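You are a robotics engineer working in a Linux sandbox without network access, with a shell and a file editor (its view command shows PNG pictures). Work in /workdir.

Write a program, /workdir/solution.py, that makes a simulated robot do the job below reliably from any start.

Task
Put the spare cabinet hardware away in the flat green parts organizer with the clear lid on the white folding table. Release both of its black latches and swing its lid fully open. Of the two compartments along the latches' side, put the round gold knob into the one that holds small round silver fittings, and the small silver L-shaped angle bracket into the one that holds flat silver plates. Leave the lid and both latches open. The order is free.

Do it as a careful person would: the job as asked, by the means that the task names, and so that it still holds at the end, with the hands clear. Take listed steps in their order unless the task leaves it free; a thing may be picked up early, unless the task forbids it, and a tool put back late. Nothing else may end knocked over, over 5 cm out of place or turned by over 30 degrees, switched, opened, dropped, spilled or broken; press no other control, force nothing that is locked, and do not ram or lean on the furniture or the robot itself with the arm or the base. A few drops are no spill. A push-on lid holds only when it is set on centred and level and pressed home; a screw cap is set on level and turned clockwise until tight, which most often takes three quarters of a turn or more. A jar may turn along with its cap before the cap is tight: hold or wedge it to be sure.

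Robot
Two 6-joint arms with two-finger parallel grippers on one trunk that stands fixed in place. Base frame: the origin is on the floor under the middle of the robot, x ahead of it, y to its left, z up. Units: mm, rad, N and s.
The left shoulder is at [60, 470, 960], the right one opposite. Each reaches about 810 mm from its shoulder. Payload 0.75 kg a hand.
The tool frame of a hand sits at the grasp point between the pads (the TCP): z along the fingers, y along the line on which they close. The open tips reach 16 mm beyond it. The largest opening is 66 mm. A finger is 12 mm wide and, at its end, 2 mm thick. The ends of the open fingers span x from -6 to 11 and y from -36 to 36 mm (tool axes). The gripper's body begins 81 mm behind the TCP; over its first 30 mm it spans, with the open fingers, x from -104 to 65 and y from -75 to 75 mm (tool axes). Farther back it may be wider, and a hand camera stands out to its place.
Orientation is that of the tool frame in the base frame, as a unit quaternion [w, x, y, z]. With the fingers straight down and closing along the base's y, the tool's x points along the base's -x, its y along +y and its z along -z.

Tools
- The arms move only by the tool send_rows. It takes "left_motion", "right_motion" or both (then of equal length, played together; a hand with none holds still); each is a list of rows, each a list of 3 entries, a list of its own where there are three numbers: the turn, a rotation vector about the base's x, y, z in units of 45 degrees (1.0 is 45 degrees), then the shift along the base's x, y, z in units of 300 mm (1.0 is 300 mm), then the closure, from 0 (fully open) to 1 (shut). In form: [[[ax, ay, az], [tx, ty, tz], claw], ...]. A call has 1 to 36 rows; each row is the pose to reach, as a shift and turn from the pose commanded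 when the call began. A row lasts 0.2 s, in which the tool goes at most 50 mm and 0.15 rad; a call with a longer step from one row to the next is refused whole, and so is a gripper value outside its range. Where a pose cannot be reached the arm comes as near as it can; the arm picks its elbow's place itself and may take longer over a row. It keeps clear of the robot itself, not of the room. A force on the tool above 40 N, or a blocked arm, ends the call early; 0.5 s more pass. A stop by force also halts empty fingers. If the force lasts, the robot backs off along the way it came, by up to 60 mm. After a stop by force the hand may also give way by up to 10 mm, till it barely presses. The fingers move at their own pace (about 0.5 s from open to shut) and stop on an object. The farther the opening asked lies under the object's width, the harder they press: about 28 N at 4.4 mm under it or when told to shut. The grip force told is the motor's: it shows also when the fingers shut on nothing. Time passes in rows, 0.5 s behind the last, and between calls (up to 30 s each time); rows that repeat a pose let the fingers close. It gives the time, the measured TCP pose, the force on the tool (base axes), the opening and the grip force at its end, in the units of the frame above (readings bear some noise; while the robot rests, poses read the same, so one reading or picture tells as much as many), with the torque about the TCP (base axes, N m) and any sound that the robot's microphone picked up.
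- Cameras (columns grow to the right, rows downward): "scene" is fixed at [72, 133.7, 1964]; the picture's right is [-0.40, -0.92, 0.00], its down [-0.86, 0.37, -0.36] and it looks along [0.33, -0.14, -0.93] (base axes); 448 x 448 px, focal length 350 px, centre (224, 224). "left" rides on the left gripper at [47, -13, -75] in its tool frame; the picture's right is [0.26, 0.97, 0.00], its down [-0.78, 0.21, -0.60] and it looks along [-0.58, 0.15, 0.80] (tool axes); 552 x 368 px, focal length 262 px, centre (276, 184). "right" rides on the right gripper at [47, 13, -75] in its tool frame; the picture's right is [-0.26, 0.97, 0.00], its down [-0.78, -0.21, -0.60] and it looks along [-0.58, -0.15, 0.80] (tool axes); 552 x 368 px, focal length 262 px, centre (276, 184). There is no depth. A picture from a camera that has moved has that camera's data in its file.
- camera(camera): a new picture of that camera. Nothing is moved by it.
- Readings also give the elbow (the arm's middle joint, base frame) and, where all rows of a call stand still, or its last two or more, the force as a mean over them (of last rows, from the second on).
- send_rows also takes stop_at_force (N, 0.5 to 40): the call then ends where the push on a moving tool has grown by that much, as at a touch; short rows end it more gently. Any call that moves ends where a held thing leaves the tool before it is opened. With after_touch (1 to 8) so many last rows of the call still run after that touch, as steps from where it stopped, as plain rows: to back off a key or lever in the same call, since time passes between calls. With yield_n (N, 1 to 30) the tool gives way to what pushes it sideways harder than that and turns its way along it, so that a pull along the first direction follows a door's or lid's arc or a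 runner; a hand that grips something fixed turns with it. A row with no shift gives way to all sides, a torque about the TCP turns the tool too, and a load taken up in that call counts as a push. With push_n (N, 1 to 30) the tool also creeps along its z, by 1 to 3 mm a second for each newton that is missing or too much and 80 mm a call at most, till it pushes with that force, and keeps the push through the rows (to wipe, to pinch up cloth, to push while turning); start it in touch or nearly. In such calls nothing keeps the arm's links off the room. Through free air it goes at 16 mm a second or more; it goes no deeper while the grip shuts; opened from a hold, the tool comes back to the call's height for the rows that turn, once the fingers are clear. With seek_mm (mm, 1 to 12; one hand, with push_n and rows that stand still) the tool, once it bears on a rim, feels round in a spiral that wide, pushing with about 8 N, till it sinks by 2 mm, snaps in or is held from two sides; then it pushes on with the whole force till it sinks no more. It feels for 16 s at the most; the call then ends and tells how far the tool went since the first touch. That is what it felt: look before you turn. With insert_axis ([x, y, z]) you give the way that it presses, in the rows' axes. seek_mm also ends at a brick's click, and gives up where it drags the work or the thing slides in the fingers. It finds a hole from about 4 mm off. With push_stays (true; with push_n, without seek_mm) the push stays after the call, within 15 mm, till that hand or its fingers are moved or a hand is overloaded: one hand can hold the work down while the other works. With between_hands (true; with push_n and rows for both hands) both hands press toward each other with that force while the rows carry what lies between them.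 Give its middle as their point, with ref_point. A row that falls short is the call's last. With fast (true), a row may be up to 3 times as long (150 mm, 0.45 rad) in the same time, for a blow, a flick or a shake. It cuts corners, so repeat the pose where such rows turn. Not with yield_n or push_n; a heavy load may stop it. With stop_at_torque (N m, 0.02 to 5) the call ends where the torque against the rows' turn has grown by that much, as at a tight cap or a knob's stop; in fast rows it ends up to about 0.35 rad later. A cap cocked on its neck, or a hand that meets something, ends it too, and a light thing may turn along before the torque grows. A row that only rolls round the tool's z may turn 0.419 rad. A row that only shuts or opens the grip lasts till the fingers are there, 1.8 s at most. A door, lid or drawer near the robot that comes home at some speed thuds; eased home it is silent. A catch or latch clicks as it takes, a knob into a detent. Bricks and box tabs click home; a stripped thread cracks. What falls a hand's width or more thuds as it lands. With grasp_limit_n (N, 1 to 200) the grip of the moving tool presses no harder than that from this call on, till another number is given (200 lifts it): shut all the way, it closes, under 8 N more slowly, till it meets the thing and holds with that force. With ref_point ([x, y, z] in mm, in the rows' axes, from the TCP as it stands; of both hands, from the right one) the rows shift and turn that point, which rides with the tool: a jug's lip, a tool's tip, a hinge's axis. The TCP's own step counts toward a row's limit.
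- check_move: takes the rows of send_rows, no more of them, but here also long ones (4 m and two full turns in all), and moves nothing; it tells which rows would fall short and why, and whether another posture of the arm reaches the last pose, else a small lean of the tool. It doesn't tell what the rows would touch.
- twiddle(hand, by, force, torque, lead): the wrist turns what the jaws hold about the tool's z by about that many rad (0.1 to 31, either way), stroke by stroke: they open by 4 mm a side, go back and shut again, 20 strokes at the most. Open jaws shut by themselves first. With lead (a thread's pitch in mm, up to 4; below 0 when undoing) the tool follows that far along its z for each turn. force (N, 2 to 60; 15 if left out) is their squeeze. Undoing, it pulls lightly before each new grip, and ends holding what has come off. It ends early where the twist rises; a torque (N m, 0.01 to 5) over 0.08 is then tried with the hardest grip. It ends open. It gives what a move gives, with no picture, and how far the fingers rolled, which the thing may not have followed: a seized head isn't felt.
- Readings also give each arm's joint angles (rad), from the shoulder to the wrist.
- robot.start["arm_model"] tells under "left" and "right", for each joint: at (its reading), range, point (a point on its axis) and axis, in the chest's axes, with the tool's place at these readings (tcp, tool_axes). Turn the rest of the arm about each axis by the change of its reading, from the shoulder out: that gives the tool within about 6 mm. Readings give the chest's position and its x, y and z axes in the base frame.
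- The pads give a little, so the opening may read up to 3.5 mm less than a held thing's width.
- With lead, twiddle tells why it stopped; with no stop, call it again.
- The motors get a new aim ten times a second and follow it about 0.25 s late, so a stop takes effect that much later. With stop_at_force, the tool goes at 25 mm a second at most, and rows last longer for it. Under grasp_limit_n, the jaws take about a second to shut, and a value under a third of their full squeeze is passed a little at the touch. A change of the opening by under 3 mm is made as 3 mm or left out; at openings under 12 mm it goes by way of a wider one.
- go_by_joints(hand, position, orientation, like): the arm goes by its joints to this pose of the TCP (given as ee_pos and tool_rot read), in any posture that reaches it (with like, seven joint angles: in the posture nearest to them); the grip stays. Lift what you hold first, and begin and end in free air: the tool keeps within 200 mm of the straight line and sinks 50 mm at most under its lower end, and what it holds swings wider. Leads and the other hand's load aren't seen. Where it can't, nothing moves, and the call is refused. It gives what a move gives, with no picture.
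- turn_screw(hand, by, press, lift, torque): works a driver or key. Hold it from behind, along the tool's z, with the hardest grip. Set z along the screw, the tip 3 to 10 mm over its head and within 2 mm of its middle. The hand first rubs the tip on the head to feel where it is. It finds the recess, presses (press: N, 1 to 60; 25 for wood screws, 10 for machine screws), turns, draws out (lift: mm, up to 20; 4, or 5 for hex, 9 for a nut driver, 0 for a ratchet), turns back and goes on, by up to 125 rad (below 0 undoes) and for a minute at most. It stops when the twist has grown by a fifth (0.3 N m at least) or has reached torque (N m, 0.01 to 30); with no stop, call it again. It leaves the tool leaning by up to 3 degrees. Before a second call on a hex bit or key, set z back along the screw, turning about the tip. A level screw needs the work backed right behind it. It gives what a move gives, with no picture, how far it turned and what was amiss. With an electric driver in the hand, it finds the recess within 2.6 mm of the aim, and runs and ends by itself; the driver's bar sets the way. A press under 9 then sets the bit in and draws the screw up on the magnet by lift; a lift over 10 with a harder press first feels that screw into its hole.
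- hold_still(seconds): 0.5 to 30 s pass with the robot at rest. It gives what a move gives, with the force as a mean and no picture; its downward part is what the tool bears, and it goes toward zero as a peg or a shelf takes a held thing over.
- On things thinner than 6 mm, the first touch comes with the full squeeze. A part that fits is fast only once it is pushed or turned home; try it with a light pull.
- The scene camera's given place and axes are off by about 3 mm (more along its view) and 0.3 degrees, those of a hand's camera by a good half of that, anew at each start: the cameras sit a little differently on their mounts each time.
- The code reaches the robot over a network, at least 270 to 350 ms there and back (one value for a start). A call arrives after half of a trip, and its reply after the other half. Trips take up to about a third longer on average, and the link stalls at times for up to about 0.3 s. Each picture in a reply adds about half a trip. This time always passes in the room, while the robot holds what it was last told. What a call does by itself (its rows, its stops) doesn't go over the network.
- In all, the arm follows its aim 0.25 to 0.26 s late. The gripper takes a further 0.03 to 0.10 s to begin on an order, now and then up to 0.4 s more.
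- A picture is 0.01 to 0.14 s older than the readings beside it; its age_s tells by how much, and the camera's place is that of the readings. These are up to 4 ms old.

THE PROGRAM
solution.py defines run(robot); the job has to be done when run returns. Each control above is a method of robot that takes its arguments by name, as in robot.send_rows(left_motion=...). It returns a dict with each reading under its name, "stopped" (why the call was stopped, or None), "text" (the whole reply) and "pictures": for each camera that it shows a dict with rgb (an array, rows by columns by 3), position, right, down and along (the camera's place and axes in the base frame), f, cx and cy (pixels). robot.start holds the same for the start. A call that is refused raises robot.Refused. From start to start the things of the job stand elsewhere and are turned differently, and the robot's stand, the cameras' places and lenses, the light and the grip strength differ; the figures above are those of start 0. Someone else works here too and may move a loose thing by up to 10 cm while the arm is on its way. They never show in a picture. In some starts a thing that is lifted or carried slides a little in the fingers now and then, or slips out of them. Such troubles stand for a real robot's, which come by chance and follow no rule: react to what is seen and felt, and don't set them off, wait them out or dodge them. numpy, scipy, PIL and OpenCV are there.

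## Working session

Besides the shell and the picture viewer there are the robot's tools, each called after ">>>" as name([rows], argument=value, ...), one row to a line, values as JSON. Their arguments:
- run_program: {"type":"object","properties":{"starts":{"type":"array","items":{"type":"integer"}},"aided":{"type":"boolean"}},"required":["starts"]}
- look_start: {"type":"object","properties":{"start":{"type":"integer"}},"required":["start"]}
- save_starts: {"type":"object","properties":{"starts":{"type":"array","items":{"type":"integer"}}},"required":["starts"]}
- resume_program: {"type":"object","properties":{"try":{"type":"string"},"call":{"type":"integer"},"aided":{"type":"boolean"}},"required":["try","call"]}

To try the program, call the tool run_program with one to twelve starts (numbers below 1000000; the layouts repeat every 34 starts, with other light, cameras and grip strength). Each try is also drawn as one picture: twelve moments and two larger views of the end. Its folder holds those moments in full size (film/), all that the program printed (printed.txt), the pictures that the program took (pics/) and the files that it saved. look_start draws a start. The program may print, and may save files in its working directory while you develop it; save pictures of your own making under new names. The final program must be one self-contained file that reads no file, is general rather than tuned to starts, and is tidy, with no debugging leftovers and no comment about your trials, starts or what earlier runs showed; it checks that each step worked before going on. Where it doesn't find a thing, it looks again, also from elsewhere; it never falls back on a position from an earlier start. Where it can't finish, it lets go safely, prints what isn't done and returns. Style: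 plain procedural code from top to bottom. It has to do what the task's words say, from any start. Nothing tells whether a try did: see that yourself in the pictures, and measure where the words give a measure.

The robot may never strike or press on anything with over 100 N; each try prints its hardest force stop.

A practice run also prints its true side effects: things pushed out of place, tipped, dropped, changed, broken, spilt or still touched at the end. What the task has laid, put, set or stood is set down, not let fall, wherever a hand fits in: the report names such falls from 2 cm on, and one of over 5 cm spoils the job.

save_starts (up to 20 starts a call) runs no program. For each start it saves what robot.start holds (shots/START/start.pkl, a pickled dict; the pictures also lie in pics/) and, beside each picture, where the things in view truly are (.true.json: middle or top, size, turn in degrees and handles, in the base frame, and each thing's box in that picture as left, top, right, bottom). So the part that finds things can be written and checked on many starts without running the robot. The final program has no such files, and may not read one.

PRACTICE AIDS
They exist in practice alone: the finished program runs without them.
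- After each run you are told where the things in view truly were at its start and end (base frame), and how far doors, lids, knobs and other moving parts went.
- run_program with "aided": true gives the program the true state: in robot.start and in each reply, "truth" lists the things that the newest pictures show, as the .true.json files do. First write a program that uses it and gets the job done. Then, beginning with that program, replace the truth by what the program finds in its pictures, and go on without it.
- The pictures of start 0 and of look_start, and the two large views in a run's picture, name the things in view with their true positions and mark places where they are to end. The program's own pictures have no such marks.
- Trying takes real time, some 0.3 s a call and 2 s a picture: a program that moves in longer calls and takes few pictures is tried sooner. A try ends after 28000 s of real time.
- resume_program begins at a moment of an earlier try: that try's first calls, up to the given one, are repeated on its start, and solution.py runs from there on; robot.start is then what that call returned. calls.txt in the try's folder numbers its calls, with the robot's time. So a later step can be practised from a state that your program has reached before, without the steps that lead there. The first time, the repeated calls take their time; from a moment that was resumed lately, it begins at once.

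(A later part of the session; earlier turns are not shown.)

```bash
cd /workdir && cat src/6_latch.py src/7_lid.py
```

```text
# ---------------------------------------------------------------- the latches

LATCH_OPEN = 48


def calibrate(hand):
    """Learn a hand's error from a wide view of the organizer, once."""
    for distance in (300, 240, 360):
        if now.calibrated[hand]:
            return
        goal = plan_view(hand, at(110, 0, LID_TOP), distance)
        if goal is not None:
            travel(hand, goal, 0)
            sight(hand, 1)
    if not now.calibrated[hand]:
        raise Trouble(f"the {hand} hand's camera doesn't find the organizer")


def behind_lip(side, way, R):
    """Tool position with the fingertips on the lid, just behind a latch's hook."""
    return on_tip(at(LATCH_LIP, side * LATCH_V, LID_TOP) - 15 * way / (way @ now.axes[:, 0])[..., None], R)


def plan_spread(hand, side, misses=0):
    """A tool attitude whose fingers open along the latch's way, the outer one a little off the lid."""
    heading, tilt, sense = grid(np.arange(-12, 13, 4), np.arange(-40, 41, 5), [0, 1])
    way = apply(turn(Z, np.radians(heading)), now.axes[:, 0])
    R = np.stack([np.cross(way, -Z), way, 0 * way - Z], -1) @ turn(Z, np.pi * sense)
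    R = turn(np.cross(way, Z), np.radians(7)) @ turn(way, np.radians(tilt)) @ R
    p, gaze = behind_lip(side, way, R), apply(R, mount(hand)[1][:, 2])
    q = solve(hand, np.stack([p + 60 * Z, p - 15 * Z, p + 62 * way - 20 * Z, p + 40 * way + 60 * Z], 1), R[:, None])
    cost = 0.012 * tilt ** 2 + 0.06 * heading ** 2 + strain(q).max(1) + np.abs(q[:, 0, 5] - joints(hand)[5])
    cost += 60 * np.maximum(gaze[:, 2] + 0.75, 0) + 4 * (1 + side * gaze @ now.axes[:, 1]) + variety(misses, len(cost))
    cost[~continuous(q)] = np.inf
    boxes = neighbour_boxes() + ([] if lid_is_shut() else lid_boxes(now.lid))
    k = first_that(cost, lambda i: room_gap(hand, q[i], 50, boxes).min(1) > 14)
    return None if k is None else SimpleNamespace(cost=cost[k], hand=hand, R=R[k], way=way[k])


def over_latch(plan, side, out):
    """Sight the organizer from above a latch and `out` mm outside it. Returns the view, or None."""
    goal = solve(plan.hand, behind_lip(side, plan.way, plan.R) + 60 * Z + out * plan.way, plan.R, 1)
    if np.isnan(goal).any():
        return None
    travel(plan.hand, goal, 0)
    angles = (0, 35, 60) if out else (now.latch[side],)
    return sight(plan.hand, 8, [{**now.latch, side: angle} for angle in angles])


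def see_latch(plan, side, expected):
    """Measure how far a latch is open."""
    for out in (40, 25, 10):
        view = over_latch(plan, side, out)
        angle = None if view is None else latch_angle(view, side, expected)
        if angle is not None:
            now.latch[side] = angle
            dump_latch(view, side, plan.hand)
            note('latch', side, angle)
            return
        track(12)
    raise Trouble("a latch can't be seen")


def lean_of(plan):
    return np.degrees(pose(plan.hand)[1][2, 1] * np.sign(plan.way @ plan.R[:, 1]))


def spread(plan, side, lean, force):
    """Bear on the lid with one finger and push the latch off with the other by opening the hand.

    Returns False if the force's limit has ended it.
    """
    hand, axis = plan.hand, np.cross(plan.way, Z)
    reach(hand, behind_lip(side, plan.way, plan.R) + 5 * Z, plan.R, claw=1 - 13 / 66, exact=True)
    tell(hand, 'set %.1f' % lean_of(plan))
    done = nudge(hand, rows=7, **pressing(force))
    tell(hand, 'pressed %.1f' % lean_of(plan))
    for _ in range(3):
        if done and abs(lean - lean_of(plan)) > 0.6:
            spin = np.radians(np.clip(2 * (lean - lean_of(plan)), -4, 5)) * axis
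            done = nudge(hand, spin=spin, rows=3, **pressing(force))
            tell(hand, 'lean %.1f' % lean_of(plan))
    for opening, shift in ((26, 5), (37, 7), (48, 8)):
        if done:
            spin = np.radians(np.clip(lean - 0.06 * (opening - 26) - lean_of(plan), -2, 2)) * axis
            done = nudge(hand, shift * plan.way, spin, 3, 1 - opening / 66, **pressing(force))
            tell(hand, 'open %.1f' % lean_of(plan))
    spy(hand)
    for _ in range(4):
        if done and width(hand) < 44:
            done = nudge(hand, np.cross(0.12 * axis, 15 * (plan.way + Z)), 0.12 * axis, 3, **pressing(force))
            tell(hand, 'lever %.1f' % lean_of(plan))
    level = pose(hand)[0][2]
    for _ in range(5):
        if pose(hand)[0][2] < level + 3:
            nudge(hand, 9 * Z)
            tell(hand, 'eased')
    # The outer fingertip may be caught under the hook: shutting the hand toward it sets it free.
    nudge(hand, (width(hand) / 2 - 2) * plan.way + 6 * Z, rows=6, claw=1)
    tell(hand, 'shut %.1f' % lean_of(plan))
    rise(hand, 60)
    spy(hand)
    return done


def unhook(plan, side):
    """Set down a case that hangs by a latch's hook on a fingertip, and push the latch on until it comes off."""
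    reach(plan.hand, on_tip(at(168, side * LATCH_V, LID_TOP + 4), plan.R), plan.R, claw=1)
    tell(plan.hand, 'UNHOOK')
    if nudge(plan.hand, rows=5, **pressing(13)):
        tell(plan.hand, 'down')
        nudge(plan.hand, 28 * plan.way, rows=12, **pressing(13))
    tell(plan.hand, 'out')
    spy(plan.hand)
    rise(plan.hand, 60)


def pry(plan, side):
    """Open the hand between the case and a partly open latch, as deep as the gap lets the fingertips in."""
    hand, angle = plan.hand, now.latch[side]
    if angle < 40:
        entry, middle, level, opening = 164 if lid_is_shut() else min(132 + 0.9 * angle, 164), 174, 966, 24
    else:
        entry, middle, level, opening = (174, 177, 953, 28) if lid_is_shut() else (168, 172, 944, 36)
    points = on_tip(at([entry, entry, middle], side * LATCH_V, [990, level, level]), plan.R)
    reach(hand, points[0], plan.R, claw=1, exact=True)
    path = solve(hand, points, plan.R, 1)
    if follow(hand, path[1:2]):
        settle(hand, path[1], 2.5)
        tell(hand, 'in')
        follow(hand, path[2:], 1 - opening / 66)
        tell(hand, 'pried')
        spy(hand)
        grip(hand, max(width(hand) - 10, 0))
    rise(hand, 50)
    spy(hand)


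def take_turn(hand):
    park(OTHER[hand])
    calibrate(hand)


def open_latch(side):
    """Push a latch off the lid and on to its stop, until it is seen to be open."""
    leans, force, pushes, misses = [6.5, 7.5, 5.5, 8, 6.5, 5, 7], 13, 0, 0
    for _ in range(12):
        plan = best_of(plan_spread(hand, side, misses) for hand in HANDS)
        if plan is None:
            make_room()
            continue
        note('spread', side, plan.hand, plan.cost, tilt_of(plan.R))
        take_turn(plan.hand)
        if over_latch(plan, side, 0) is None:
            track(12)
            misses += 1
            continue
        if now.latch[side] > 10 or not lid_is_shut():
            pry(plan, side)
            see_latch(plan, side, 60)
            pushes += 1
        elif leans:
            force = np.clip(force + (3 if spread(plan, side, leans.pop(0), force) else -3), 8, 19).item()
            if over_latch(plan, side, 25) is None:
                unhook(plan, side)
            see_latch(plan, side, 45)
        if pushes and now.latch[side] >= 60 - 8 * pushes:
            return
    raise Trouble("a latch doesn't open")


def check_latches(closely):
    """Push open again any latch that has been brushed; `closely`, each one, as a few degrees can't be seen."""
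    view = track(4)
    for side, angle in [(side, latch_angle(view, side, now.latch[side])) for side in now.latch]:
        note('check latch', side, angle)
        if angle is not None and angle < LATCH_OPEN:
            now.latch[side] = angle
        plan = best_of(plan_spread(hand, side) for hand in HANDS)
        if plan is not None and (closely or now.latch[side] < LATCH_OPEN):
            with suppress(Trouble):
                take_turn(plan.hand)
                see_latch(plan, side, 55)
        if now.latch[side] < LATCH_OPEN or closely and plan is not None:
            open_latch(side)


# ---------------------------------------------------------------- the lid

TAB_PINCH = np.array([166.0, 0, 961])
AJAR, OPEN_ENOUGH, FULLY_OPEN = 6, 98, 105


def on_lid(points, angles):
    """Where points (..., 3) of the shut lid are at each of the angles, as (..., angle, 3)."""
    return np.stack([origin + points @ axes.T for origin, axes in map(lid_frame, angles)], -2)


def lid_angle(view, angles):
    """The angle at which a picture shows the lid's tab; None if it shows it at none of them."""
    values, shifts = [], now.axes[:, 1] * np.arange(-8, 8.1, 2)[:, None, None]
    for angle in angles:
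        marks = outline(view, [(TAB, lid_boxes(angle)[1])])
        values.append(support(view, marks, marks.points + shifts, 0.8).max() if len(marks.kind) > 25 else 0)
    k = np.argmax(values - 0.005 * np.abs(angles - now.lid))
    note('lid angle', angles[k], values[k], angles[np.argmax(values)], max(values))
    return angles[k] if values[k] > 0.55 else None


def tip_angle(hand):
    """The angle of a lid that rests on a hand's fingertips."""
    p, R = pose(hand)
    tip = (p + R @ TIP - at(*LID_HINGE)) @ now.axes
    return np.degrees(np.arctan2(tip[2], tip[0]))


def see_lid(doubt):
    """Measure the lid's angle, from above or else with a hand's camera."""
    angles = np.arange(max(now.lid - doubt, 0), min(now.lid + doubt, FULLY_OPEN + 3), 0.5)
    angle = lid_angle(track(10), angles)
    target = on_lid(TAB_PINCH, [now.lid])[0]
    hand = min(HANDS, key=lambda hand: (not now.calibrated[hand], norm(target - SHOULDER[hand])))
    for distance in (280, 380, 200):
        if angle is None:
            goal = plan_view(hand, target, distance, unit(target - SHOULDER[hand] - 400 * Z))
            if goal is not None:
                travel(hand, goal, 0)
                angle = lid_angle(look(hand), angles)
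    return angle


def plan_lift(hand, misses=0):
    """A way to pinch the lid's tab across its width, which nearly fills the open hand, and raise it.

    The hand comes down rolled: one finger passes the tab's end wide and moves up to it, then the other one follows.
    """
    tilt, lead, sense, steps = grid(np.arange(10, 65, 6), [-1, 1], [-1, 1], [0, 1, 2])
    out, across = now.axes[:, 0], now.axes[:, 1]
    level = tool_axes(np.arctan2(sense * across[1], sense * across[0]), np.radians(sense * tilt))
    aside, back = lead[:, None] * across, -level[:, :, 2]
    rolled = turn(np.cross(back, aside), np.radians(15)) @ level
    R = np.stack([rolled] * 4 + [level] * 8, 1)
    angles = np.linspace(0, [20, 28, 36], 6).T
    tab = np.array([on_lid(TAB_PINCH, row) for row in angles])[steps]
    wide, high = np.array([[7, 7, 7, -2, -2], [60, 14, -7, -7, -9]])[:, :, None]
    finger = tab[:, :1] + (30 + wide) * aside[:, None] + high * back[:, None] + 1.5 * out
    way_in = finger - 33 * (lead * sense)[:, None, None] * R[:, :5, :, 1] - apply(R[:, :5], TIP)
    p = tab - 10 * back[:, None] - apply(level, TIP)[:, None]
    p = np.concatenate([way_in, p, p[:, -1:] + 18 * back[:, None] + 22 * unit(tab[:, -1:] - at(*LID_HINGE))], 1)
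    q = solve(hand, p, R)
    cost = 0.008 * (tilt - 24) ** 2 + strain(q).max(1) + 4 * (2 - steps) + np.abs(q[:, 0, 5] - joints(hand)[5])
    cost += 20 * np.maximum(apply(rolled, mount(hand)[1][:, 2])[:, 2] + 0.5, 0) + variety(misses, len(cost))
    k = np.flatnonzero(continuous(q))
    gap = np.minimum(room_gap(hand, q[k], 66, neighbour_boxes(45), FINGERS).min(1) - 8,
                     room_gap(hand, q[k, :6], 66, case_boxes() + lid_boxes(0), FINGERS).min(1) - 6)
    if not np.any(gap > 0):
        return None
    cost[k] += np.where(gap > 0, np.maximum(12 - gap, 0), np.inf)
    k = k[np.argmin(cost[k])]
    return plan_of(hand, cost[k], p[k], R[k])


def lift(plan):
    """Pinch the tab, raise it and let it go."""
    hand = plan.hand
    travel(hand, path_of(plan)[0], 0)
    if sight(hand, 6) is None:
        return
    follow(hand, path_of(plan)[1:2])
    sight(hand, 2)
    path, held = path_of(plan), True
    for q in path[1:6]:
        if held:
            follow(hand, q[None])
            settle(hand, q, 2.5)
            p, R = true_pose(hand, q)
            held = (p - pose(hand)[0]) @ R[:, 2] < 6
            tell(hand, 'to tab')
    spy(hand)
    if held:
        grip(hand, 0, grasp_limit_n=16)
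        held = 44 < width(hand) < 62
        tell(hand, 'pinch')
    if held:
        follow(hand, path[6:-1])
        tell(hand, 'raised')
        now.lid = tip_angle(hand) if width(hand) > 30 else AJAR
    grip(hand, 66, grasp_limit_n=200)
    if held:
        follow(hand, path[-1:])
    else:
        reach(hand, pose(hand)[0] - 50 * pose(hand)[1][:, 2])
    spy(hand)


def plan_swing(hand, last=FULLY_OPEN):
    """A way to push the partly open lid on to an angle, from inside with the shut fingertips."""
    angles = np.linspace(np.interp(now.lid, [12, 20, 80], [7, 11, 71]), last, 9)
    spare = np.interp(now.lid, [12, 20], [6, 20])
    R = attitudes(105, 15, 6)
    k, u, v, share = grid(range(len(R)), [70, 120], [-85, 0, 85], [0, 0.5, 1])
    keep = tilt_of(R)[k] > 40
    k, u, v, share = k[keep], u[keep], v[keep], share[keep]
    R = turn(-now.axes[:, 1], np.radians(share[:, None] * (angles - last))) @ R[k, None]
    into = (R[..., 2] * np.array([lid_frame(angle)[1][:, 2] for angle in angles])).sum(-1)
    keep = into.min(1) > -0.05
    R, u, v = R[keep], u[keep], v[keep]
    tips = on_lid(np.stack([u, v, 0 * u + 950], -1), angles)
    tips = np.concatenate([tips[:, :1] - 60 * R[:, :1, :, 2], tips], 1)
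    R = np.concatenate([R[:, :1], R], 1)
    p = tips - apply(R, TIP)
    q = solve(hand, p, R)
    cost = 0.2 * (120 - u) + 0.05 * np.abs(v) + strain(q).max(1) + 3 * norm(np.diff(q, axis=1)).sum(1)
    cost += 4 * norm(q[:, 0] - PARKED[hand]) + 0.1 * np.maximum(150 - (tips - 215 * R[..., 2])[..., 0].min(1), 0)
    cost[~continuous(q)] = np.inf

    def clear(i):
        gap = room_gap(hand, q[i], 0, neighbour_boxes(45) + organizer_boxes()[:-2]).min(1)
        gap = np.minimum(gap, room_gap(hand, q[i, :2], 0, lid_boxes(now.lid)).min(1)) - spare
        for step, angle in enumerate(angles):
            gap = np.minimum(gap, room_gap(hand, q[i, step + 1], 0, lid_boxes(angle), FINGERS) - 10)
        return gap > 0

    k = first_that(cost, clear, most=1200)
    return None if k is None else plan_of(hand, cost[k], p[k], R[k])


def swing(plan):
    """Push the lid over, and come back the same way."""
    hand, path = plan.hand, path_of(plan)
    travel(hand, path[0], 1)
    if follow(hand, path[1:]):
        settle(hand, path[-1], 4)
    now.lid = np.clip(tip_angle(hand), now.lid, FULLY_OPEN)
    tell(hand, 'swung %.1f' % tip_angle(hand))
    spy('scene')
    anchor(hand)
    follow(hand, path[np.nanargmin(norm(path - joints(hand)))::-1])


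def shut_if_ajar():
    """Press a lid that stands ajar shut again: only so can the organizer be slid, or the tab be pinched anew."""
    if not AJAR <= now.lid < 60:
        return
    strokes = on_lid(np.stack(grid([60, -10], [-70, 0, 70], [LID_TOP]), -1), np.linspace(now.lid + 15, 0, 6))
    plan = best_of(plan_stroke(points, neighbour_boxes(), 15) for points in strokes)
    if plan is not None:
        take_turn(plan.hand)
        travel(plan.hand, plan.path[0], 1)
        if follow(plan.hand, plan.path[1:]):
            settle(plan.hand, plan.path[-1], 3)
        tell(plan.hand, 'pressed shut')
        rise(plan.hand, 55)
        now.lid = 0
        now.lid = see_lid(FULLY_OPEN) or 0
        spy('scene')
    if not lid_is_shut():
        raise Trouble("the lid is stuck half open")


def open_lid():
    """Raise the lid by its tab and push it over, until it is seen to be fully open."""
    last, swings, misses = FULLY_OPEN - 0.5, 0, 0
    for _ in range(9):
        shut = lid_is_shut()
        plan = best_of(plan_lift(hand, misses) if shut else plan_swing(hand, last) for hand in HANDS)
        if plan is None:
            make_room()
            continue
        note('lift' if shut else 'swing', plan.hand, plan.cost)
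        take_turn(plan.hand)
        if shut:
            lift(plan)
        else:
            swing(plan)
            swings += 1
        # The hand tells a small angle better than a picture does, unless the lid has left it.
        angle = see_lid(45)
        if angle is not None and (not shut or abs(angle - now.lid) > 8):
            now.lid = min(angle, FULLY_OPEN)
        if now.lid >= max(FULLY_OPEN - 1 - 2 * swings, OPEN_ENOUGH):
            return
        if lid_is_shut():
            misses += 1
            check_latches(misses > 1)
            make_room()
        elif not shut:
            last = min(last + min(FULLY_OPEN - now.lid, 4), FULLY_OPEN + 5)
    raise Trouble("the lid doesn't open")
```

```bash
cd /workdir && cat src/8_carry.py
```

```text
# ---------------------------------------------------------------- the knob and the bracket

YAWS = np.radians(np.arange(0, 360, 15))


def lying(shape, period, half, height, grip, width, turns=12, scatter=0):
    """A way in which a thing may lie: its looks and the yaw after which they repeat, its size, and its pinch."""
    return SimpleNamespace(shape=shape, period=period, low=[-half[0], -half[1], 0], high=[*half, height],
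                           grip=grip, width=width, turns=turns, scatter=scatter)


def loose_things():
    """The two things to put away."""
    knob = SimpleNamespace(name="knob", ways=24, rest=6, side=1, lies=[
        lying(KNOB, 0.001, [13, 13], 27, grip=[0, 0, 23], width=31, turns=1)])
    bracket = SimpleNamespace(name="bracket", ways=2, rest=12, side=-1, lies=[
        lying(BRACKET, 2 * np.pi, [20, 15], 40, grip=[-19, 0, 27], width=2),
        lying(TENT, np.pi, [15, 28], 29, grip=[0, 0, 26], width=30),
        lying(TIPPED, 2 * np.pi, [20, 20], 30, grip=[-19, 7, 24], width=2, turns=1200, scatter=28)])
    for thing in (knob, bracket):
        thing.spot, thing.lie, thing.levels = None, thing.lies[0], [TABLE]
        thing.seen_elsewhere = thing.cornered = thing.parked = False
    return [knob, bracket]


def thing_box(thing):
    return box(thing.spot[:3], turn(Z, thing.spot[3]), thing.lie.low, thing.lie.high)


def other_things(thing):
    return [thing_box(other) for other in now.things if other is not thing and other.spot is not None]


def standing(thing, spot):
    """The thing as it would be at another spot."""
    return SimpleNamespace(**{**vars(thing), "spot": spot})


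def corners_of(thing):
    return placed(block(thing.lie.low, thing.lie.high), thing.spot)


def spot_in(view, thing, radius):
    """Look for a thing in a picture, within a radius of where it was. Returns whether it is found.

    Only a close view of the whole thing tells whether it has tipped over.
    """
    centre = now.origin if thing.spot is None else thing.spot[:3]

    def search(lie, level):
        def allowed(points):
            in_reach = (points[..., 0] > now.edge - 15) & (points[..., 0] < now.edge + 320)
            there = off_organizer(points) & in_reach if level == TABLE else ~off_organizer(points)
            return there & (norm(points[..., :2] - centre[:2]) < radius)

        return locate([view], lie.shape, allowed, lie.turns, 8, level, lie.scatter)

    found, least = None, 170
    for lie in thing.lies if view.close else [thing.lie]:
        if found and lie.scatter:
            break
        spot, area = max((search(lie, level) for level in thing.levels), key=lambda fit: fit[1])
        note('spot', thing.name, spot, area, 'tipped' * bool(lie.scatter), 'tent' * (lie.shape is TENT))
        dump_spot(view, thing, radius)
        whole = np.all(np.abs(project(view, placed(block(lie.low, lie.high), spot)) - view.size / 2) < view.size / 2)
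        if area > least and (whole or lie is thing.lies[0]):
            found, least = (spot, lie), area + 80
    if found:
        spot, thing.lie = found
        if thing.spot is not None:
            spot[3] += thing.lie.period * np.round((thing.spot[3] - spot[3]) / thing.lie.period)
        thing.spot, thing.levels = spot, [spot[2]]
    return bool(found)


def peer(thing, place, distance, radii):
    """Look for a thing from above a place, in widening circles round where it was. Returns whether it is found."""
    hand, inside = "left" if place[1] > -60 else "right", not off_organizer(place)
    take_turn(hand)
    goal = plan_view(hand, np.append(place[:2], RIM if inside else TABLE), distance, between=inside)
    if goal is None:
        return False
    travel(hand, goal, 0)
    view = look(hand)
    return any(spot_in(view, thing, radius) for radius in radii)


def overhung(thing):
    """Whether a latch or the lid may hide a thing where it was seen last."""
    if thing.spot is None or thing.levels != [TABLE]:
        return False
    return box_gap(np.linspace(thing.spot[:3], thing.spot[:3] + 90 * Z, 5), organizer_boxes()).min() < 25


def find(thing, view):
    """Find a thing in a scene picture, or else by sweeping round its place with the hands' cameras."""
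    if spot_in(view, thing, 350 if thing.spot is None else 130):
        return
    centre = now.origin + TABLE * Z if thing.spot is None else thing.spot[:3]
    places = np.stack(grid([now.edge + 70, now.edge + 220], centre[1] + np.arange(-320, 321, 160), [TABLE]), -1)
    places = [centre] * 2 * (thing.spot is not None) + list(places[off_organizer(places)])
    if max(thing.levels) > TABLE:
        places += list(at(*grid([-75, 75], [-57, 57], [TABLE])))
    for k, place in enumerate(sorted(places, key=lambda place: norm(place - centre))):
        if peer(thing, place, 260 + 50 * (k % 2), [80, 400]) or k == 1 and overhung(thing):
            return
    raise Trouble(f"the {thing.name} isn't found")


def plan_grasp(hand, thing, tilt, others):
    """A way to come down on a thing with the fingers leaning by `tilt` about the line on which they close.

    Between the case's walls, or where the thing is cornered, the hand opens less, leans farther and passes closer.
    """
    inside = thing.spot[2] == FLOOR
    leans = np.arange(-30, 31, 10) if inside or thing.cornered else [0, -12, 12]
    opening, spare = (thing.lie.width + 11, -2) if inside or thing.cornered else (thing.lie.width + 25, 4)
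    heading, lean = grid(np.arange(thing.ways) * 2 * np.pi / thing.ways, leans)
    R = tool_axes(thing.spot[3] + heading, np.radians(tilt)) @ turn(X, np.radians(lean))
    back, tall, up = -R[:, :, 2], obstacles(thing.spot[2]), (105 if inside else 55) * Z
    if not inside and box_gap(np.linspace(corners_of(thing), corners_of(thing) + up, 6)[1:], tall).min() < 3:
        return None
    p = placed(thing.lie.grip, thing.spot) + np.stack([50 * back + up - 30 * Z, 40 * back, 0 * back, 0 * back + up], 1)
    q = solve(hand, p, R[:, None])
    cost = strain(q).max(1) + np.abs(q[:, 0, 5]) + 3 * np.abs(q[:, 0, 3]) + 8 * np.maximum(q[:, 0, 4] - 1.7, 0)
    k = np.flatnonzero(continuous(q))
    gap = np.minimum(room_gap(hand, q[k], opening, tall + others).min(1) - spare,
                     room_gap(hand, q[k], opening, neighbour_boxes(35) + organizer_boxes(), FINGERS).min(1) - 6)
    if not np.any(gap > 0):
        return None
    cost[k] += np.where(gap > 0, np.maximum(14 - gap, 0), np.inf) + 0.7 * np.abs(lean[k])
    k = k[np.argmin(cost[k])]
    return SimpleNamespace(cost=cost[k], hand=hand, p=p[k], R=R[k], opening=opening)


def plan_release(grasp, thing, goal, others):
    """A way to set a grasped thing down as it lay. A goal gives places, and a dislike for each place and yaw."""
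    hand, boxes, opening = grasp.hand, obstacles(goal.level) + others, thing.lie.width + 14
    corners = corners_of(thing) - thing.spot[:3]
    k, yaw = grid(range(len(goal.places)), YAWS)
    spin, places = turn(Z, yaw - thing.spot[3]), goal.places[k]
    R = spin @ grasp.R
    back = np.array([45, 20, 0])[:, None] * (Z - R[:, None, :, 2])
    p = (places + apply(spin, placed(thing.lie.grip, thing.spot) - thing.spot[:3]))[:, None] + back
    q = solve(hand, p, R[:, None])
    cost = (goal.dislike + 0 * YAWS).ravel() + strain(q).max(1) + np.abs(q[:, 0, 5]) + 3 * np.abs(q[:, 0, 3])
    cost[~continuous(q)] = np.inf
    held = (places[:, None] + corners @ inverse(spin))[:, None] + back[:, :, None]

    def clear(i):
        return ((room_gap(hand, q[i], opening, boxes).min(1) > 7) & (box_gap(held[i], boxes).min((1, 2)) > 9)
                & (room_gap(hand, q[i], opening, neighbour_boxes(35) + organizer_boxes(), FINGERS).min(1) > 7))

    k = first_that(cost, clear)
    if k is None:
        return None
    return plan_of(hand, cost[k], p[k], R[k], spot=np.array([*places[k, :2], goal.level, yaw[k]]))


def plan_carry(thing, goal, others):
    """The cheapest pair of a grasp and a release."""
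    best = None
    for tilt in sorted(range(-48, 49, 8), key=abs):
        for hand in HANDS:
            cost = 0.012 * tilt ** 2
            grasp = plan_grasp(hand, thing, tilt, others) if best is None or cost < best.cost else None
            release = grasp and plan_release(grasp, thing, goal, others)
            if release:
                cost += grasp.cost + release.cost
                best = best_of([best, SimpleNamespace(cost=cost, hand=hand, grasp=grasp, release=release)])
    return best


def compartment(thing):
    """The goal of setting a thing into its compartment."""
    u, v, drop = grid([-24, 0, 24], [-14, 0, 14], [0, 10, 24])
    return SimpleNamespace(places=at(74.5 + u, 57 * thing.side + v, FLOOR + thing.rest + drop), level=FLOOR,
                           dislike=(0.2 * np.hypot(u, v) + 0.08 * drop ** 2 + 0.03 * np.abs(u * v))[:, None])


def in_compartment(thing):
    return np.all(np.abs((thing.spot[:3] - at(74.5, 57 * thing.side, FLOOR)) @ now.axes) < [74, 56, 1])


def lid_top():
    """The goal of setting a thing on the shut lid, where both hands get at it."""
    places = at(*grid(np.arange(-120, 101, 30), np.arange(-84, 85, 28), [LID_TOP]))
    dislike = np.max([norm(places - SHOULDER[hand]) for hand in HANDS], 0) / 3
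    return SimpleNamespace(places=places, level=LID_TOP, dislike=dislike[:, None] - dislike.min())


def pick(thing, grasp):
    """Close in on a thing by the hand's camera, pinch it and lift it. Returns whether it is in the hand."""
    hand, planned, lie = grasp.hand, thing.spot, thing.lie

    def path():
        spin = turn(Z, thing.spot[3] - planned[3])
        return solve(hand, (grasp.p - planned[:3]) @ spin.T + thing.spot[:3], spin @ grasp.R, 1)

    def shifted():
        return norm(thing.spot[:3] - planned[:3]) > 14 or np.cos(thing.spot[3] - planned[3]) < 0.93

    above = path()[:1]
    travel(hand, above[0], 1 - grasp.opening / 66)
    for step, radius in ((1, 110), (2, 25)):
        missing = not spot_in(look(hand), thing, radius) and not thing.seen_elsewhere
        if missing or shifted() or thing.lie is not lie or np.isnan(path()).any():
            follow(hand, above)
            if missing:
                find(thing, track(4))
                thing.seen_elsewhere = peer(thing, thing.spot[:3], 230, [30]) or not shifted()
            return False
        if step == 2:
            settle(hand, path()[1])
        follow(hand, np.linspace(joints(hand), path()[step], 3)[1:])
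        settle(hand, path()[step], 2.5)
    tell(hand, 'at thing')
    grip(hand, 0)
    tell(hand, 'gripped')
    now.loaded[hand], thing.seen_elsewhere, thing.taken_from = thing, False, path()[3]
    if holds(hand):
        follow(hand, path()[3:])
    if holds(hand):
        return True
    note('NOT HELD', bool(now.loaded[hand]))
    lost(thing, hand)
    grip(hand, grasp.opening)
    rise(hand, grasp.p[3, 2] + 10 - pose(hand)[0][2])
    find(thing, track(4))
    return False


def holds(hand):
    """Whether a hand still has its load: empty fingers shut all the way."""
    return bool(now.loaded[hand]) and width(hand) > 0.4


def lost(thing, hand):
    """A thing has left the hand: it lies somewhere below."""
    thing.spot = np.array([*pose(hand)[0][:2], TABLE, thing.spot[3]])
    thing.levels, now.loaded[hand] = [TABLE, LID_TOP if lid_is_shut() else FLOOR], None
    note('LOST', thing.name, pose(hand)[0])


def put(thing, release):
    """Take the held thing to its place and let go of it there. Returns whether it is seen to lie there."""
    hand, done = release.hand, 0
    travel(hand, path_of(release)[0])
    if holds(hand) and release.spot[2] > TABLE:
        sight(hand, 2)
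    path = path_of(release)
    while holds(hand) and done < len(path):
        if follow(hand, path[done, None]):
            settle(hand, path[done], 2.5)
        done += 1
    arrived, now.loaded[hand] = holds(hand), None
    tell(hand, 'put')
    if arrived:
        grip(hand, max(thing.lie.width, width(hand)) + 14)
        thing.spot, thing.levels = release.spot, [release.spot[2]]
    else:
        lost(thing, hand)
    anchor(hand)
    if done > 1:
        follow(hand, path[done - 2::-1])
    spy(hand)
    if not arrived:
        find(thing, track(4))
    elif not spot_in(look(hand), thing, 50) and not spot_in(track(4), thing, 50):
        print(f"The {thing.name} isn't seen where it was set down.")
    return arrived


def draw_out(thing):
    """Draw a thing out of a corner of the case toward the compartment's middle, under the shut fingertips."""
    top = thing.spot[:3] + thing.lie.high[2] * Z
    way = at(*np.sign((top - now.origin) @ now.axes)[:2] * [75, 57], top[2]) - top
    plan = plan_stroke(top + np.array([80 * Z, 10 * Z + 4 * unit(way), way, way + 80 * Z]), obstacles(FLOOR), 1)
    if plan is None:
        return
    take_turn(plan.hand)
    travel(plan.hand, plan.path[0], 1)
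    follow(plan.hand, plan.path[1:2])
    settle(plan.hand, plan.path[1])
    tell(plan.hand, 'over')
    if nudge(plan.hand, rows=12, **pressing(4)):
        nudge(plan.hand, way, rows=10, **pressing(4))
    tell(plan.hand, 'drawn')
    rise(plan.hand, 80)
    find(thing, track(4))


def carry(thing, goal_of):
    """Take a thing to a goal. Returns False if no hand can."""
    for _ in range(8):
        plan = plan_carry(thing, goal_of(), other_things(thing))
        if plan is None:
            return False
        note('carry', thing.name, plan.hand, plan.cost, tilt_of(plan.grasp.R), plan.release.spot)
        take_turn(plan.hand)
        if pick(thing, plan.grasp) and put(thing, plan.release):
            return True
    raise Trouble(f"the {thing.name} can't be picked up")
```

```bash
cd /workdir && cat src/9a_room.py
```

```text
# ---------------------------------------------------------------- making room

GYRATION = 125.0
OPEN = dict(lid=FULLY_OPEN, latch={-1: 60, 1: 60})


def offset_to(origin, axes):
    """Shift, and turn in degrees, from the organizer's pose to another one."""
    return origin - now.origin, np.degrees(rotvec(axes @ now.axes.T)[2])


def shifted_by(shift, spin):
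    """The organizer's pose after a shift and a turn in rad."""
    return dict(origin=now.origin + shift, axes=turn(Z, spin) @ now.axes)


def case_gap():
    """Clearance between the case, with its latches, and the tall things."""
    case = at(*grid(np.arange(-166, 175, 17), np.arange(-121, 122, 22), [900, 960]))
    latches = at(*grid([174 + 0.55 * max(now.latch.values())], np.arange(-85, 86, 17), [945]))
    return box_gap(np.vstack([case, latches]), neighbour_boxes()[1:]).min()


def lid_gap(angle):
    lid = np.stack(grid(np.arange(-160, 170, 12), np.arange(-120, 121, 12), [LID_TOP]), -1)
    return box_gap(on_lid(lid, [angle]), neighbour_boxes()[1:]).min()


def gap_after(shift, spin):
    return supposing(lambda: min(case_gap(), lid_gap(now.lid)), **shifted_by(shift, spin))


def next_leg(shift, yaw):
    """The first leg of a slide: where the straight way is tight, the turn is made at a place with more room."""
    goal = np.array([shift[0], shift[1], GYRATION * np.radians(yaw)])
    need = min(gap_after(shift, np.radians(yaw)), 8 if lid_is_shut() else 20) - 2
    places = [distance * turn(Z, k * np.pi / 6) @ X for distance in (25, 45, 65, 85) for k in range(12)]

    def cost(way):
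        legs = list(zip([0 * Z] + way, way))
        poses = np.concatenate([np.linspace(a, b, int(norm(b - a) / 14) + 2)[1:] for a, b in legs])
        tight = sum(max(need - gap_after(p * [1, 1, 0], p[2] / GYRATION), 0) for p in poses)
        overhang = now.edge + 70 - now.origin[0] - poses[:, 0].min()
        return sum(10 + 0.15 * norm(b - a) for a, b in legs) + 1.5 * tight + 2 * max(overhang, 0)

    ways = [[goal], [goal * Z, goal]] + [[place, place + goal * Z, goal] for place in places]
    leg = min(ways, key=cost)[0]
    leg /= max(1, abs(np.degrees(leg[2] / GYRATION)) / 25, norm(leg[:2]) / 70)
    note('leg', leg @ now.axes)
    return leg * [1, 1, 0], leg[2] / GYRATION


def plan_drag(hand, origin, axes):
    """A point by which a hand can draw the organizer toward a pose.

    Under fingertips on the shut lid it swings round like a trailer. Pinched by a divider, it can also be
    turned with the hand, as far as the grip is firm.
    """
    shut, (shift, yaw) = lid_is_shut(), offset_to(origin, axes)
    if shut:
        u, v, z = grid(np.arange(-125, 126, 25), np.arange(-90, 91, 30), [LID_TOP])
        R = attitudes(40, 10, 8)
        i, k = grid(range(len(u)), range(len(R)))
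        R = R[k]
    else:
        u, v, z = np.array([[u, 0, 926] for u in (-90, -65, -35, 35, 75, 115)]
                           + [[-2, v, 926] for v in (-82, -35, 35, 82)]).T
        i, tilt, sense = grid(range(len(u)), np.radians(np.arange(-40, 41, 10)), [0, np.pi])
        R = tool_axes(rotvec(now.axes)[2] + sense + np.pi / 2 * (v[i] == 0), tilt)
    start = at(u, v, z)
    way, arm = origin + np.stack([u, v, z], -1) @ axes.T - start, start - at(0, 0, z)
    spin = np.cross(arm, way)[:, 2] / (GYRATION ** 2 + norm(arm) ** 2)
    forced = (0 if shut else now.firmness) * (np.radians(yaw) - spin)
    spin, twist = spin + forced, (not shut) * (spin + forced)
    glide = way + arm - apply(turn(Z, spin), arm)
    cost = np.hypot(norm(glide - shift), GYRATION * (spin - np.radians(yaw))) + 0.2 * GYRATION * np.abs(forced)
    cost -= 0.03 * (arm * unit(way + 1e-6)).sum(-1)
    for share in (0.5, 1):
        cost += [1.5 * max(8 - gap_after(share * a, share * b), 0) for a, b in zip(glide, spin)]
    cost[np.minimum(start, start + way)[:, 0] < now.edge + 15] = np.inf
    R = turn(Z, twist[:, None] * [0, 0, 1, 1])[i] @ R[:, None]
    p = on_tip(np.stack([start + 55 * Z, start, start + way, start + way + 55 * Z], 1)[i], R)
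    q = solve(hand, p, R)
    cost = cost[i] + 0.004 * tilt_of(R[:, 0]) ** 2 + strain(q).max(1) + np.abs(q[:, 0, 5] - joints(hand)[5])
    cost[~continuous(q)] = np.inf

    def clear(j):
        centres, radii = body(hand, q[j], 30)
        # At the end of the way, the organizer and its lid have moved along.
        from_end = centres[:, 2:] - now.origin - glide[i[j], None, None]
        centres[:, 2:] = now.origin + from_end @ turn(Z, spin[i[j], None])
        return ((room_gap(hand, q[j], 30, neighbour_boxes()).min(1) > 18)
                & ((box_gap(centres, organizer_boxes()) - radii)[..., FINGERS:].min((1, 2)) > 12))

    k = first_that(cost, clear)
    if k is not None:
        return plan_of(hand, cost[k], p[k], R[k], way=p[k, 2] - p[k, 1],
                       twist=twist[i[k]], glide=glide[i[k]], spin=spin[i[k]])
    return None


def plan_leg(shift, spin):
    """The drag that gains most for its cost: over a whole leg of a slide, or over a part of it."""
    best = None
    for share in (1, 0.6, 0.3):
        if best is None or best.cost > 15 / share:
            plan = best_of(plan_drag(hand, **shifted_by(share * shift, share * spin)) for hand in HANDS)
            if plan is not None:
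                plan.cost = (plan.cost + 10) / share
            best = best_of([best, plan])
    return best


def drag(plan):
    """Press on the lid, or pinch a divider, and move the hand until it has gone the planned way."""
    hand, shut = plan.hand, lid_is_shut()
    options = pressing(9) if shut else {}
    travel(hand, path_of(plan)[0], 1 if shut else 1 - 30 / 66)
    follow(hand, path_of(plan, 4 * Z)[1:2])
    nudge(hand, rows=6, claw=1, **options)
    goal, attitude = pose(hand)[0] + plan.way, turn(Z, plan.twist) @ pose(hand)[1]
    tell(hand, 'drag')
    for _ in range(4):
        way = (goal - pose(hand)[0]) * [1, 1, 0]
        twist = 0 if shut else rotvec(attitude @ pose(hand)[1].T)[2]
        size = norm(way) + GYRATION * abs(twist)
        if size < 3 or width(hand) > 5.5 or not nudge(hand, way, twist * Z, int(size / 8) + 2, **options):
            break
    tell(hand, 'dragged')
    if width(hand) > 5.5:
        now.firmness = 0.3
    if not shut:
        nudge(hand, rows=2, claw=1 - 30 / 66)
    shift_organizer(*plan.glide[:2], plan.spin)
    rise(hand, 55)
    if not shut:
        sight_from_above(look("scene"), 8, 0.6)


def slide(origin, axes, far_enough=lambda: False):
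    """Slide the organizer over the table to a pose, in moderate steps."""
    shift, yaw = offset_to(origin, axes)
    for _ in range(5 + int(abs(yaw) / 15 + norm(shift) / 50)):
        note('slide left', shift @ now.axes, yaw)
        if norm(shift) < 5 and abs(yaw) < 2.5 or far_enough():
            return
        plan = plan_leg(*next_leg(shift, yaw))
        if plan is None:
            return
        take_turn(plan.hand)
        drag(plan)
        track(8)
        spy('scene')
        shift, yaw = offset_to(origin, axes)


def cost_of(plans):
    plan = best_of(plans)
    return np.inf if plan is None else plan.cost


def standing_costs():
    """Costs of the organizer's pose as such: near the tall things, the table's edge, or far from its home."""
    gap = case_gap()
    yield np.inf if gap < 4 else max(14 - gap, 0)
    gap = lid_gap(FULLY_OPEN)
    yield 1.2 * max(22 - gap, 0) + 6 * max(8 - gap, 0)
    yield 3 * max(now.edge + 75 - now.origin[0], 0)
    shift, yaw = offset_to(*now.home)
    yield 0.5 * max(norm(shift) - 30, 0) + max(abs(yaw) - 15, 0)


def release_cost(thing, hand):
    """Least cost for a hand of setting a thing into its compartment, wherever it may come from."""
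    best = np.inf
    for tilt in (0, 16, -16, 32, -32, 40, -40):
        if 0.012 * tilt ** 2 < best:
            grasp = SimpleNamespace(hand=hand, R=tool_axes(thing.spot[3], np.radians(tilt)))
            best = min(best, 0.012 * tilt ** 2 + cost_of([plan_release(grasp, thing, compartment(thing), [])]))
    return best


def in_the_way(thing):
    return thing.spot[2] == LID_TOP or box_gap(corners_of(thing), case_boxes()).min() < 14


def working_costs():
    """Costs of the steps that are left, with the organizer where it stands."""
    yield from standing_costs()
    for side in now.latch:
        if now.latch[side] < LATCH_OPEN:
            yield 2 * max(now.edge - 12 - at(130, side * LATCH_V, 0)[0], 0)
            yield cost_of(plan_spread(hand, side) for hand in HANDS)
    if lid_is_shut():
        yield cost_of(plan_lift(hand) for hand in HANDS)
    for thing in now.things:
        yield 15 * in_the_way(thing)
        yield supposing(lambda: min(release_cost(thing, hand) + 25 * (norm(thing.spot[:3] - SHOULDER[hand]) > 640)
                                    for hand in HANDS), **OPEN)
    if now.lid < FULLY_OPEN - 3:
        yield supposing(lambda: 0.2 * cost_of(plan_swing(hand) for hand in HANDS), lid=max(now.lid, 20))


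def best_pose(costs):
    """The pose near its home at which some costs, and that of sliding the organizer there, are least."""
    def total(origin, axes, bound):
        shift, yaw = offset_to(origin, axes)
        value = 12 * (origin is not now.origin) + 0.12 * norm(shift) + 0.4 * abs(yaw)

        def add_up(value=value):
            for cost in costs():
                value += cost
                if value >= bound:
                    break
            return value

        return value if value >= bound else supposing(add_up, origin=origin, axes=axes)

    best = total(now.origin, now.axes, np.inf), now.origin, now.axes
    rounds = [(grid([0, 22, 38, 56], np.arange(0, 360, 45), [0, -14, 14, -28, 28]), now.home),
              (grid([40, 68], np.arange(0, 360, 45), [-42, 42, -56, 56]), now.home),
              (grid([0, 9], np.arange(0, 360, 60), [0, -6, 6]), None)]
    for moves, centre in rounds:
        origin, axes = centre or best[1:]
        for distance, heading, yaw in sorted(zip(*moves), key=lambda move: abs(move[2])):
            if distance or not heading:
                trial = origin + distance * turn(Z, np.radians(heading)) @ axes[:, 0], turn(Z, np.radians(yaw)) @ axes
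                best = min(best, (total(*trial, best[0]), *trial), key=lambda found: found[0])
    note('best pose', best[0], (best[1] - now.home[0]) @ now.home[1], np.degrees(rotvec(best[2] @ now.home[1].T)[2]))
    return best[1:]


def table_views(hand):
    """Close views of the table on a hand's own side; they are taken once."""
    if hand not in now.table_views:
        now.table_views[hand] = []
        take_turn(hand)
        for x in (120, 250):
            goal = plan_view(hand, np.array([now.edge + x, SHOULDER[hand][1], TABLE]), 380,
                             extra=lambda R: 60 * np.abs(apply(R, mount(hand)[1][:, 0])[:, 0]))
            if goal is not None:
                travel(hand, goal, 0)
                now.table_views[hand].append(look(hand))
    return now.table_views[hand]


def bare_places(views):
    """Places on the table, how far from bare it looks round each, and how far away large unknown things are."""
    x, y = np.meshgrid(np.arange(now.edge - 20, now.edge + 480, 3.0), np.arange(-900, 900, 3.0))
    points = np.stack([x, y, 0 * x + TABLE], -1)
    known = grown(organizer_boxes() + neighbour_boxes()[1:], 20)
    disc = cv2.getStructuringElement(cv2.MORPH_ELLIPSE, (19, 19))
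    marked, large = np.full(x.shape, np.nan), np.zeros(x.shape, np.uint8)
    for view in views:
        pixels = project(view, points)
        unhidden = np.isinf(ray_depths(view, pixels.reshape(-1, 2), known).min(-1)).reshape(x.shape)
        seen = in_sight(view, points) & unhidden
        light, coloured = sample(view.light, pixels), 1 - sample(tint(view, "white"), pixels)
        rough = np.abs(cv2.GaussianBlur(light, (0, 0), 0.7) - cv2.GaussianBlur(light, (0, 0), 4))
        marked = np.where(seen, np.fmax(marked, np.maximum(coloured, np.clip(rough / 0.06 - 0.5, 0, 1))), marked)
        large |= cv2.morphologyEx(np.uint8(seen & (coloured > 0.9) & (x > now.edge + 30)), cv2.MORPH_OPEN, disc)
    marked = cv2.filter2D(np.nan_to_num(marked, nan=1), -1, disc / disc.sum())
    apart = 3 * cv2.distanceTransform(1 - large, cv2.DIST_L2, 3)
    return points[::5, ::5].reshape(-1, 3), marked[::5, ::5].ravel(), apart[::5, ::5].ravel()


def delivery_cost(thing, others, final):
    """Cost of putting a thing away once the organizer is in its final state, which must leave the thing alone."""
    def question():
        return np.inf if in_the_way(thing) else min(cost_of([plan_carry(thing, compartment(thing), others)]), 200)

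    return supposing(question, **final)


def parking(thing, place, others, final):
    """The goal of setting a thing on a place on the table, turned so that it can be put away from there."""
    yaws = YAWS[::3 if thing.lie.turns > 1 else len(YAWS)]
    costs = [min(delivery_cost(standing(thing, np.append(place, yaw)), others, final), 1000) for yaw in yaws]
    return SimpleNamespace(places=place[None], level=TABLE,
                           dislike=np.interp(YAWS, yaws, costs, period=2 * np.pi)[None])


def transfer_cost(thing, goal, others):
    """Cost of bringing a thing to a goal on the table: at once, or by way of the lid."""
    cost = cost_of([plan_carry(thing, goal, others)])
    if np.isinf(cost) and lid_is_shut() and thing.spot[2] == TABLE:
        halfway = standing(thing, np.array([*now.origin[:2], LID_TOP, thing.spot[3]]))
        cost = 25 + cost_of([plan_carry(halfway, goal, others)])
    return cost


def better_place(thing, view, final):
    """The cost of putting a thing away by way of the best bare place on the table, and that goal."""
    releases = {hand: supposing(lambda: release_cost(thing, hand), **final) for hand in HANDS}
    hands = [hand for hand in HANDS if releases[hand] < min(releases.values()) + 25]
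    places, marked, apart = bare_places([view] + [close for hand in hands for close in table_views(hand)])
    dump('place', view=view, thing=thing, final=final)
    others = other_things(thing)
    room = np.minimum(box_gap(places + 70 * Z, organizer_boxes()), box_gap(places + 20 * Z, others) - 10)
    room = np.minimum(room, supposing(lambda: box_gap(places + 70 * Z, organizer_boxes()), **final))
    over = supposing(lambda: box_gap(places + 220 * Z, organizer_boxes() + neighbour_boxes()[1:]), **final)
    cost = (150 * marked + 0.5 * np.maximum(70 - room, 0) + 0.3 * np.maximum(110 - over, 0)
            + 0.4 * np.maximum(130 - apart, 0) + 0.4 * np.maximum(now.edge + 65 - places[:, 0], 0)
            + 0.03 * norm(places - thing.spot[:3]))
    cost[(marked > 0.2) | (room < 40) | (places[:, 0] < now.edge + 35)] = np.inf
    least = cost + np.min([releases[hand] + 0.2 * np.maximum(norm(places - SHOULDER[hand]) - 540, 0)
                           for hand in HANDS], 0)
    best = np.inf, None
    for _ in range(16):
        k = np.argmin(least)
        if least[k] >= best[0]:
            break
        goal = parking(thing, places[k], others, final)
        if cost[k] + goal.dislike.min() < best[0]:
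            best = min(best, (cost[k] + transfer_cost(thing, goal, others), goal), key=lambda found: found[0])
        least[norm(places - places[k]) < 40] = np.inf
    note('better place', thing.name, best[0], best[1] and best[1].places[0], best[1] and best[1].dislike[0, ::3])
    return best


def back_off(thing):
    """Slide the organizer away from a thing that it keeps the hands from."""
    def costs():
        yield next(standing_costs())
        yield np.inf if box_gap(corners_of(thing), case_boxes()).min() < 10 else 0
        if lid_is_shut():
            yield 2 * cost_of(plan_grasp(hand, thing, tilt, other_things(thing))
                              for hand in HANDS for tilt in (0, -16, 16))
        else:
            yield from standing_costs()
            yield cost_of([plan_carry(thing, compartment(thing), other_things(thing))])

    slide(*best_pose(costs))


def clear_away(thing, final):
    """Move a thing that would be in the organizer's way, or out of reach, to a better place."""
    for _ in range(5):
        cost = delivery_cost(thing, other_things(thing), final)
        note('delivery', thing.name, cost)
        if cost < (200 if thing.parked else 50):
            return
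        value, goal = better_place(thing, track(4), final)
        if value >= cost:
            break
        thing.parked = carry(thing, lambda: goal)
        if not thing.parked and not (lid_is_shut() and carry(thing, lid_top)):
            back_off(thing)
    if thing.spot[2] == LID_TOP:
        raise Trouble(f"the {thing.name} can't be taken off the lid")


def make_room():
    """Bring the organizer, and the things beside it, to where the steps that are left can be done."""
    shut_if_ajar()
    view = track(8)
    for thing in now.things:
        find(thing, view)
    origin, axes = best_pose(working_costs)
    if lid_is_shut():
        for thing in now.things:
            clear_away(thing, dict(origin=origin, axes=axes, **OPEN))
    slide(origin, axes)
```

```bash
cd /workdir && cat src/9b_main.py; cat dev/e22.py; ./mk e22
```

```text
# ---------------------------------------------------------------- the job

def seen_floor(view, side):
    """Points just over a front compartment's floor that a picture shows past the walls."""
    points = at(*grid(np.arange(20, 131, 2.0), side * np.arange(16, 99, 2.0), [FLOOR + 8]))
    rim = (on_level(view, project(view, points), RIM) - at(74.5, 57 * side, RIM)) @ now.axes
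    return points[in_sight(view, points) & np.all(np.abs(rim[:, :2]) < [71, 54], -1)]


def tell_compartments(view):
    """The plates cover much more of their compartment's floor with silver than the round fittings do."""
    silver = {}
    for side in (-1, 1):
        shine = sample(view.light - 3 * view.green, project(view, seen_floor(view, side)))
        silver[side] = np.percentile(shine, 78) - np.percentile(shine, 45) if len(shine) > 300 else 0
    knob, bracket = now.things
    bracket.side = max(silver, key=silver.get)
    knob.side = -bracket.side
    note('silver', silver[-1], silver[1])


def put_away(thing):
    """Carry a thing to its compartment; where no hand can, look at it closely, and then make it easier to get at."""
    for attempt in range(7):
        thing.cornered = attempt > 2
        carried = carry(thing, lambda: compartment(thing))
        if in_compartment(thing):
            now.things = [other for other in now.things if other is not thing]
            return
        if carried:
            continue
        if attempt == 0:
            peer(thing, thing.spot[:3], 230, [40, 130])
        elif thing.spot[2] == FLOOR:
            draw_out(thing)
        elif attempt % 2:
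            clear_away(thing, {})
        else:
            back_off(thing)
    raise Trouble(f"no hand can bring the {thing.name} to its compartment")


def out_of_place(margin=0):
    shift, yaw = offset_to(*(now.home or (now.origin, now.axes)))
    return bool(norm(shift) > 44 - margin or abs(yaw) > 26 - margin)


def set_back():
    """Slide the organizer back toward where it stood, if it has got too far from there."""
    def costs():
        yield from standing_costs()
        shift, yaw = offset_to(*now.home)
        yield 10 * max(norm(shift) - 34, 0) + 10 * max(abs(yaw) - 20, 0) + abs(offset_to(*present)[1])

    for _ in range(2):
        if now.home is not None:
            track(6)
            note('home', offset_to(*now.home)[0] @ now.axes, offset_to(*now.home)[1])
        if not out_of_place():
            return
        shut_if_ajar()
        present = now.origin, now.axes
        slide(*best_pose(costs), lambda: not out_of_place(3) and lid_gap(now.lid) > 5)


def check_lid():
    """Sliding the organizer may have let its lid sink back."""
    angle = see_lid(12) or see_lid(FULLY_OPEN)
    now.lid = now.lid if angle is None else min(angle, FULLY_OPEN)
    if now.lid < OPEN_ENOUGH:
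        raise Trouble("the lid hasn't stayed open")


def get_bearings():
    """Find the organizer and what stands round it, and keep its pose as its home."""
    view = look("scene")
    if not find_organizer(view):
        for hand in HANDS:
            follow(hand, PARKED[hand][None])
        raise Trouble("the organizer isn't found")
    survey(view, now.beside)
    now.home = now.origin, now.axes


def do_job():
    """Do whatever is left of the job."""
    if now.home is None:
        get_bearings()
    if len(now.things) == 2:
        tell_compartments(track(4))
    if lid_is_shut() and min(now.latch.values()) < 30:
        make_room()
        for side in (1, -1):
            if now.latch[side] < 30:
                open_latch(side)
    if now.lid < OPEN_ENOUGH:
        make_room()
        open_lid()
    view = track(4)
    if len(now.things) == 2:
        tell_compartments(view)
    for thing in now.things:
        find(thing, view)
    for thing in sorted(now.things, key=lambda thing: delivery_cost(thing, other_things(thing), {})):
        put_away(thing)
    for closely in (True, False):
        check_latches(closely)
        set_back()
    check_lid()
    track(4)


def let_go(hand):
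    """Set down whatever a hand holds, if it can where it took it; open the fingers and lift them clear."""
    thing = now.loaded[hand]
    if thing:
        with suppress(Trouble):
            travel(hand, thing.taken_from)
        nudge(hand, (TABLE - pose(hand)[0][2]) * Z, stop_at_force=15)
        lost(thing, hand)
    nudge(hand, rows=3, claw=max(1 - (width(hand) + 16) / 66, 0))
    rise(hand, max(1040 - pose(hand)[0][2], 0))


def left_undone():
    left = [f"the {thing.name} isn't put away" for thing in now.things]
    left += ["a latch isn't open" for angle in now.latch.values() if angle < 35]
    left += ["the lid isn't fully open"] * bool(now.lid < OPEN_ENOUGH)
    return left + ["the organizer isn't back in its place"] * out_of_place()


def set_up(robot):
    now.robot, now.reading = robot, robot.start
    now.offset, now.bias = ({hand: np.zeros(size) for hand in HANDS} for size in (3, 6))
    now.adrift, now.calibrated, now.loaded = (dict.fromkeys(HANDS, value) for value in (False, False, None))
    now.aim, now.claw = {hand: joints(hand) for hand in HANDS}, dict.fromkeys(HANDS, 0.0)
    now.latch, now.lid, now.things, now.table_views = {-1: 0.0, 1: 0.0}, 0.0, loose_things(), {}
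    now.origin, now.axes, now.home, now.firmness = 0 * Z, np.eye(3), None, 1.0
    now.random = np.random.default_rng(0)
    now.beside = view_of("left", robot.start["pictures"]["left"])


def run(robot):
    set_up(robot)
    dev_start(robot)
    for step in [do_job] * 4 + [set_back] * 2:
        try:
            step()
            break
        except Exception as trouble:
            say(f"Setback: {trouble}.")
            dev_trace()
            for hand in HANDS:
                with suppress(robot.Refused):
                    let_go(hand)
    for what in left_undone():
        say(f"Not done: {what}.")
    dev_end()

def dev_start(robot):
    if 'truth' in robot.start: now.true0=true_org(robot.start)
    pickle.dump(robot.start,open('start.pkl','wb'))
    class Wrap:
        def __getattr__(s,k): return getattr(robot,k)
        def camera(s,**k): now.last_pic=robot.camera(**k); return now.last_pic
    now.robot=Wrap(); now.last_pic=robot.start
def dev_end():
    spy('scene'); say('cpu %.0f t %.0f'%(time.process_time(),now.reading['t']))
_run=run
def run(robot):
    try: _run(robot)
    except Exception:
        import traceback; say(traceback.format_exc())
```

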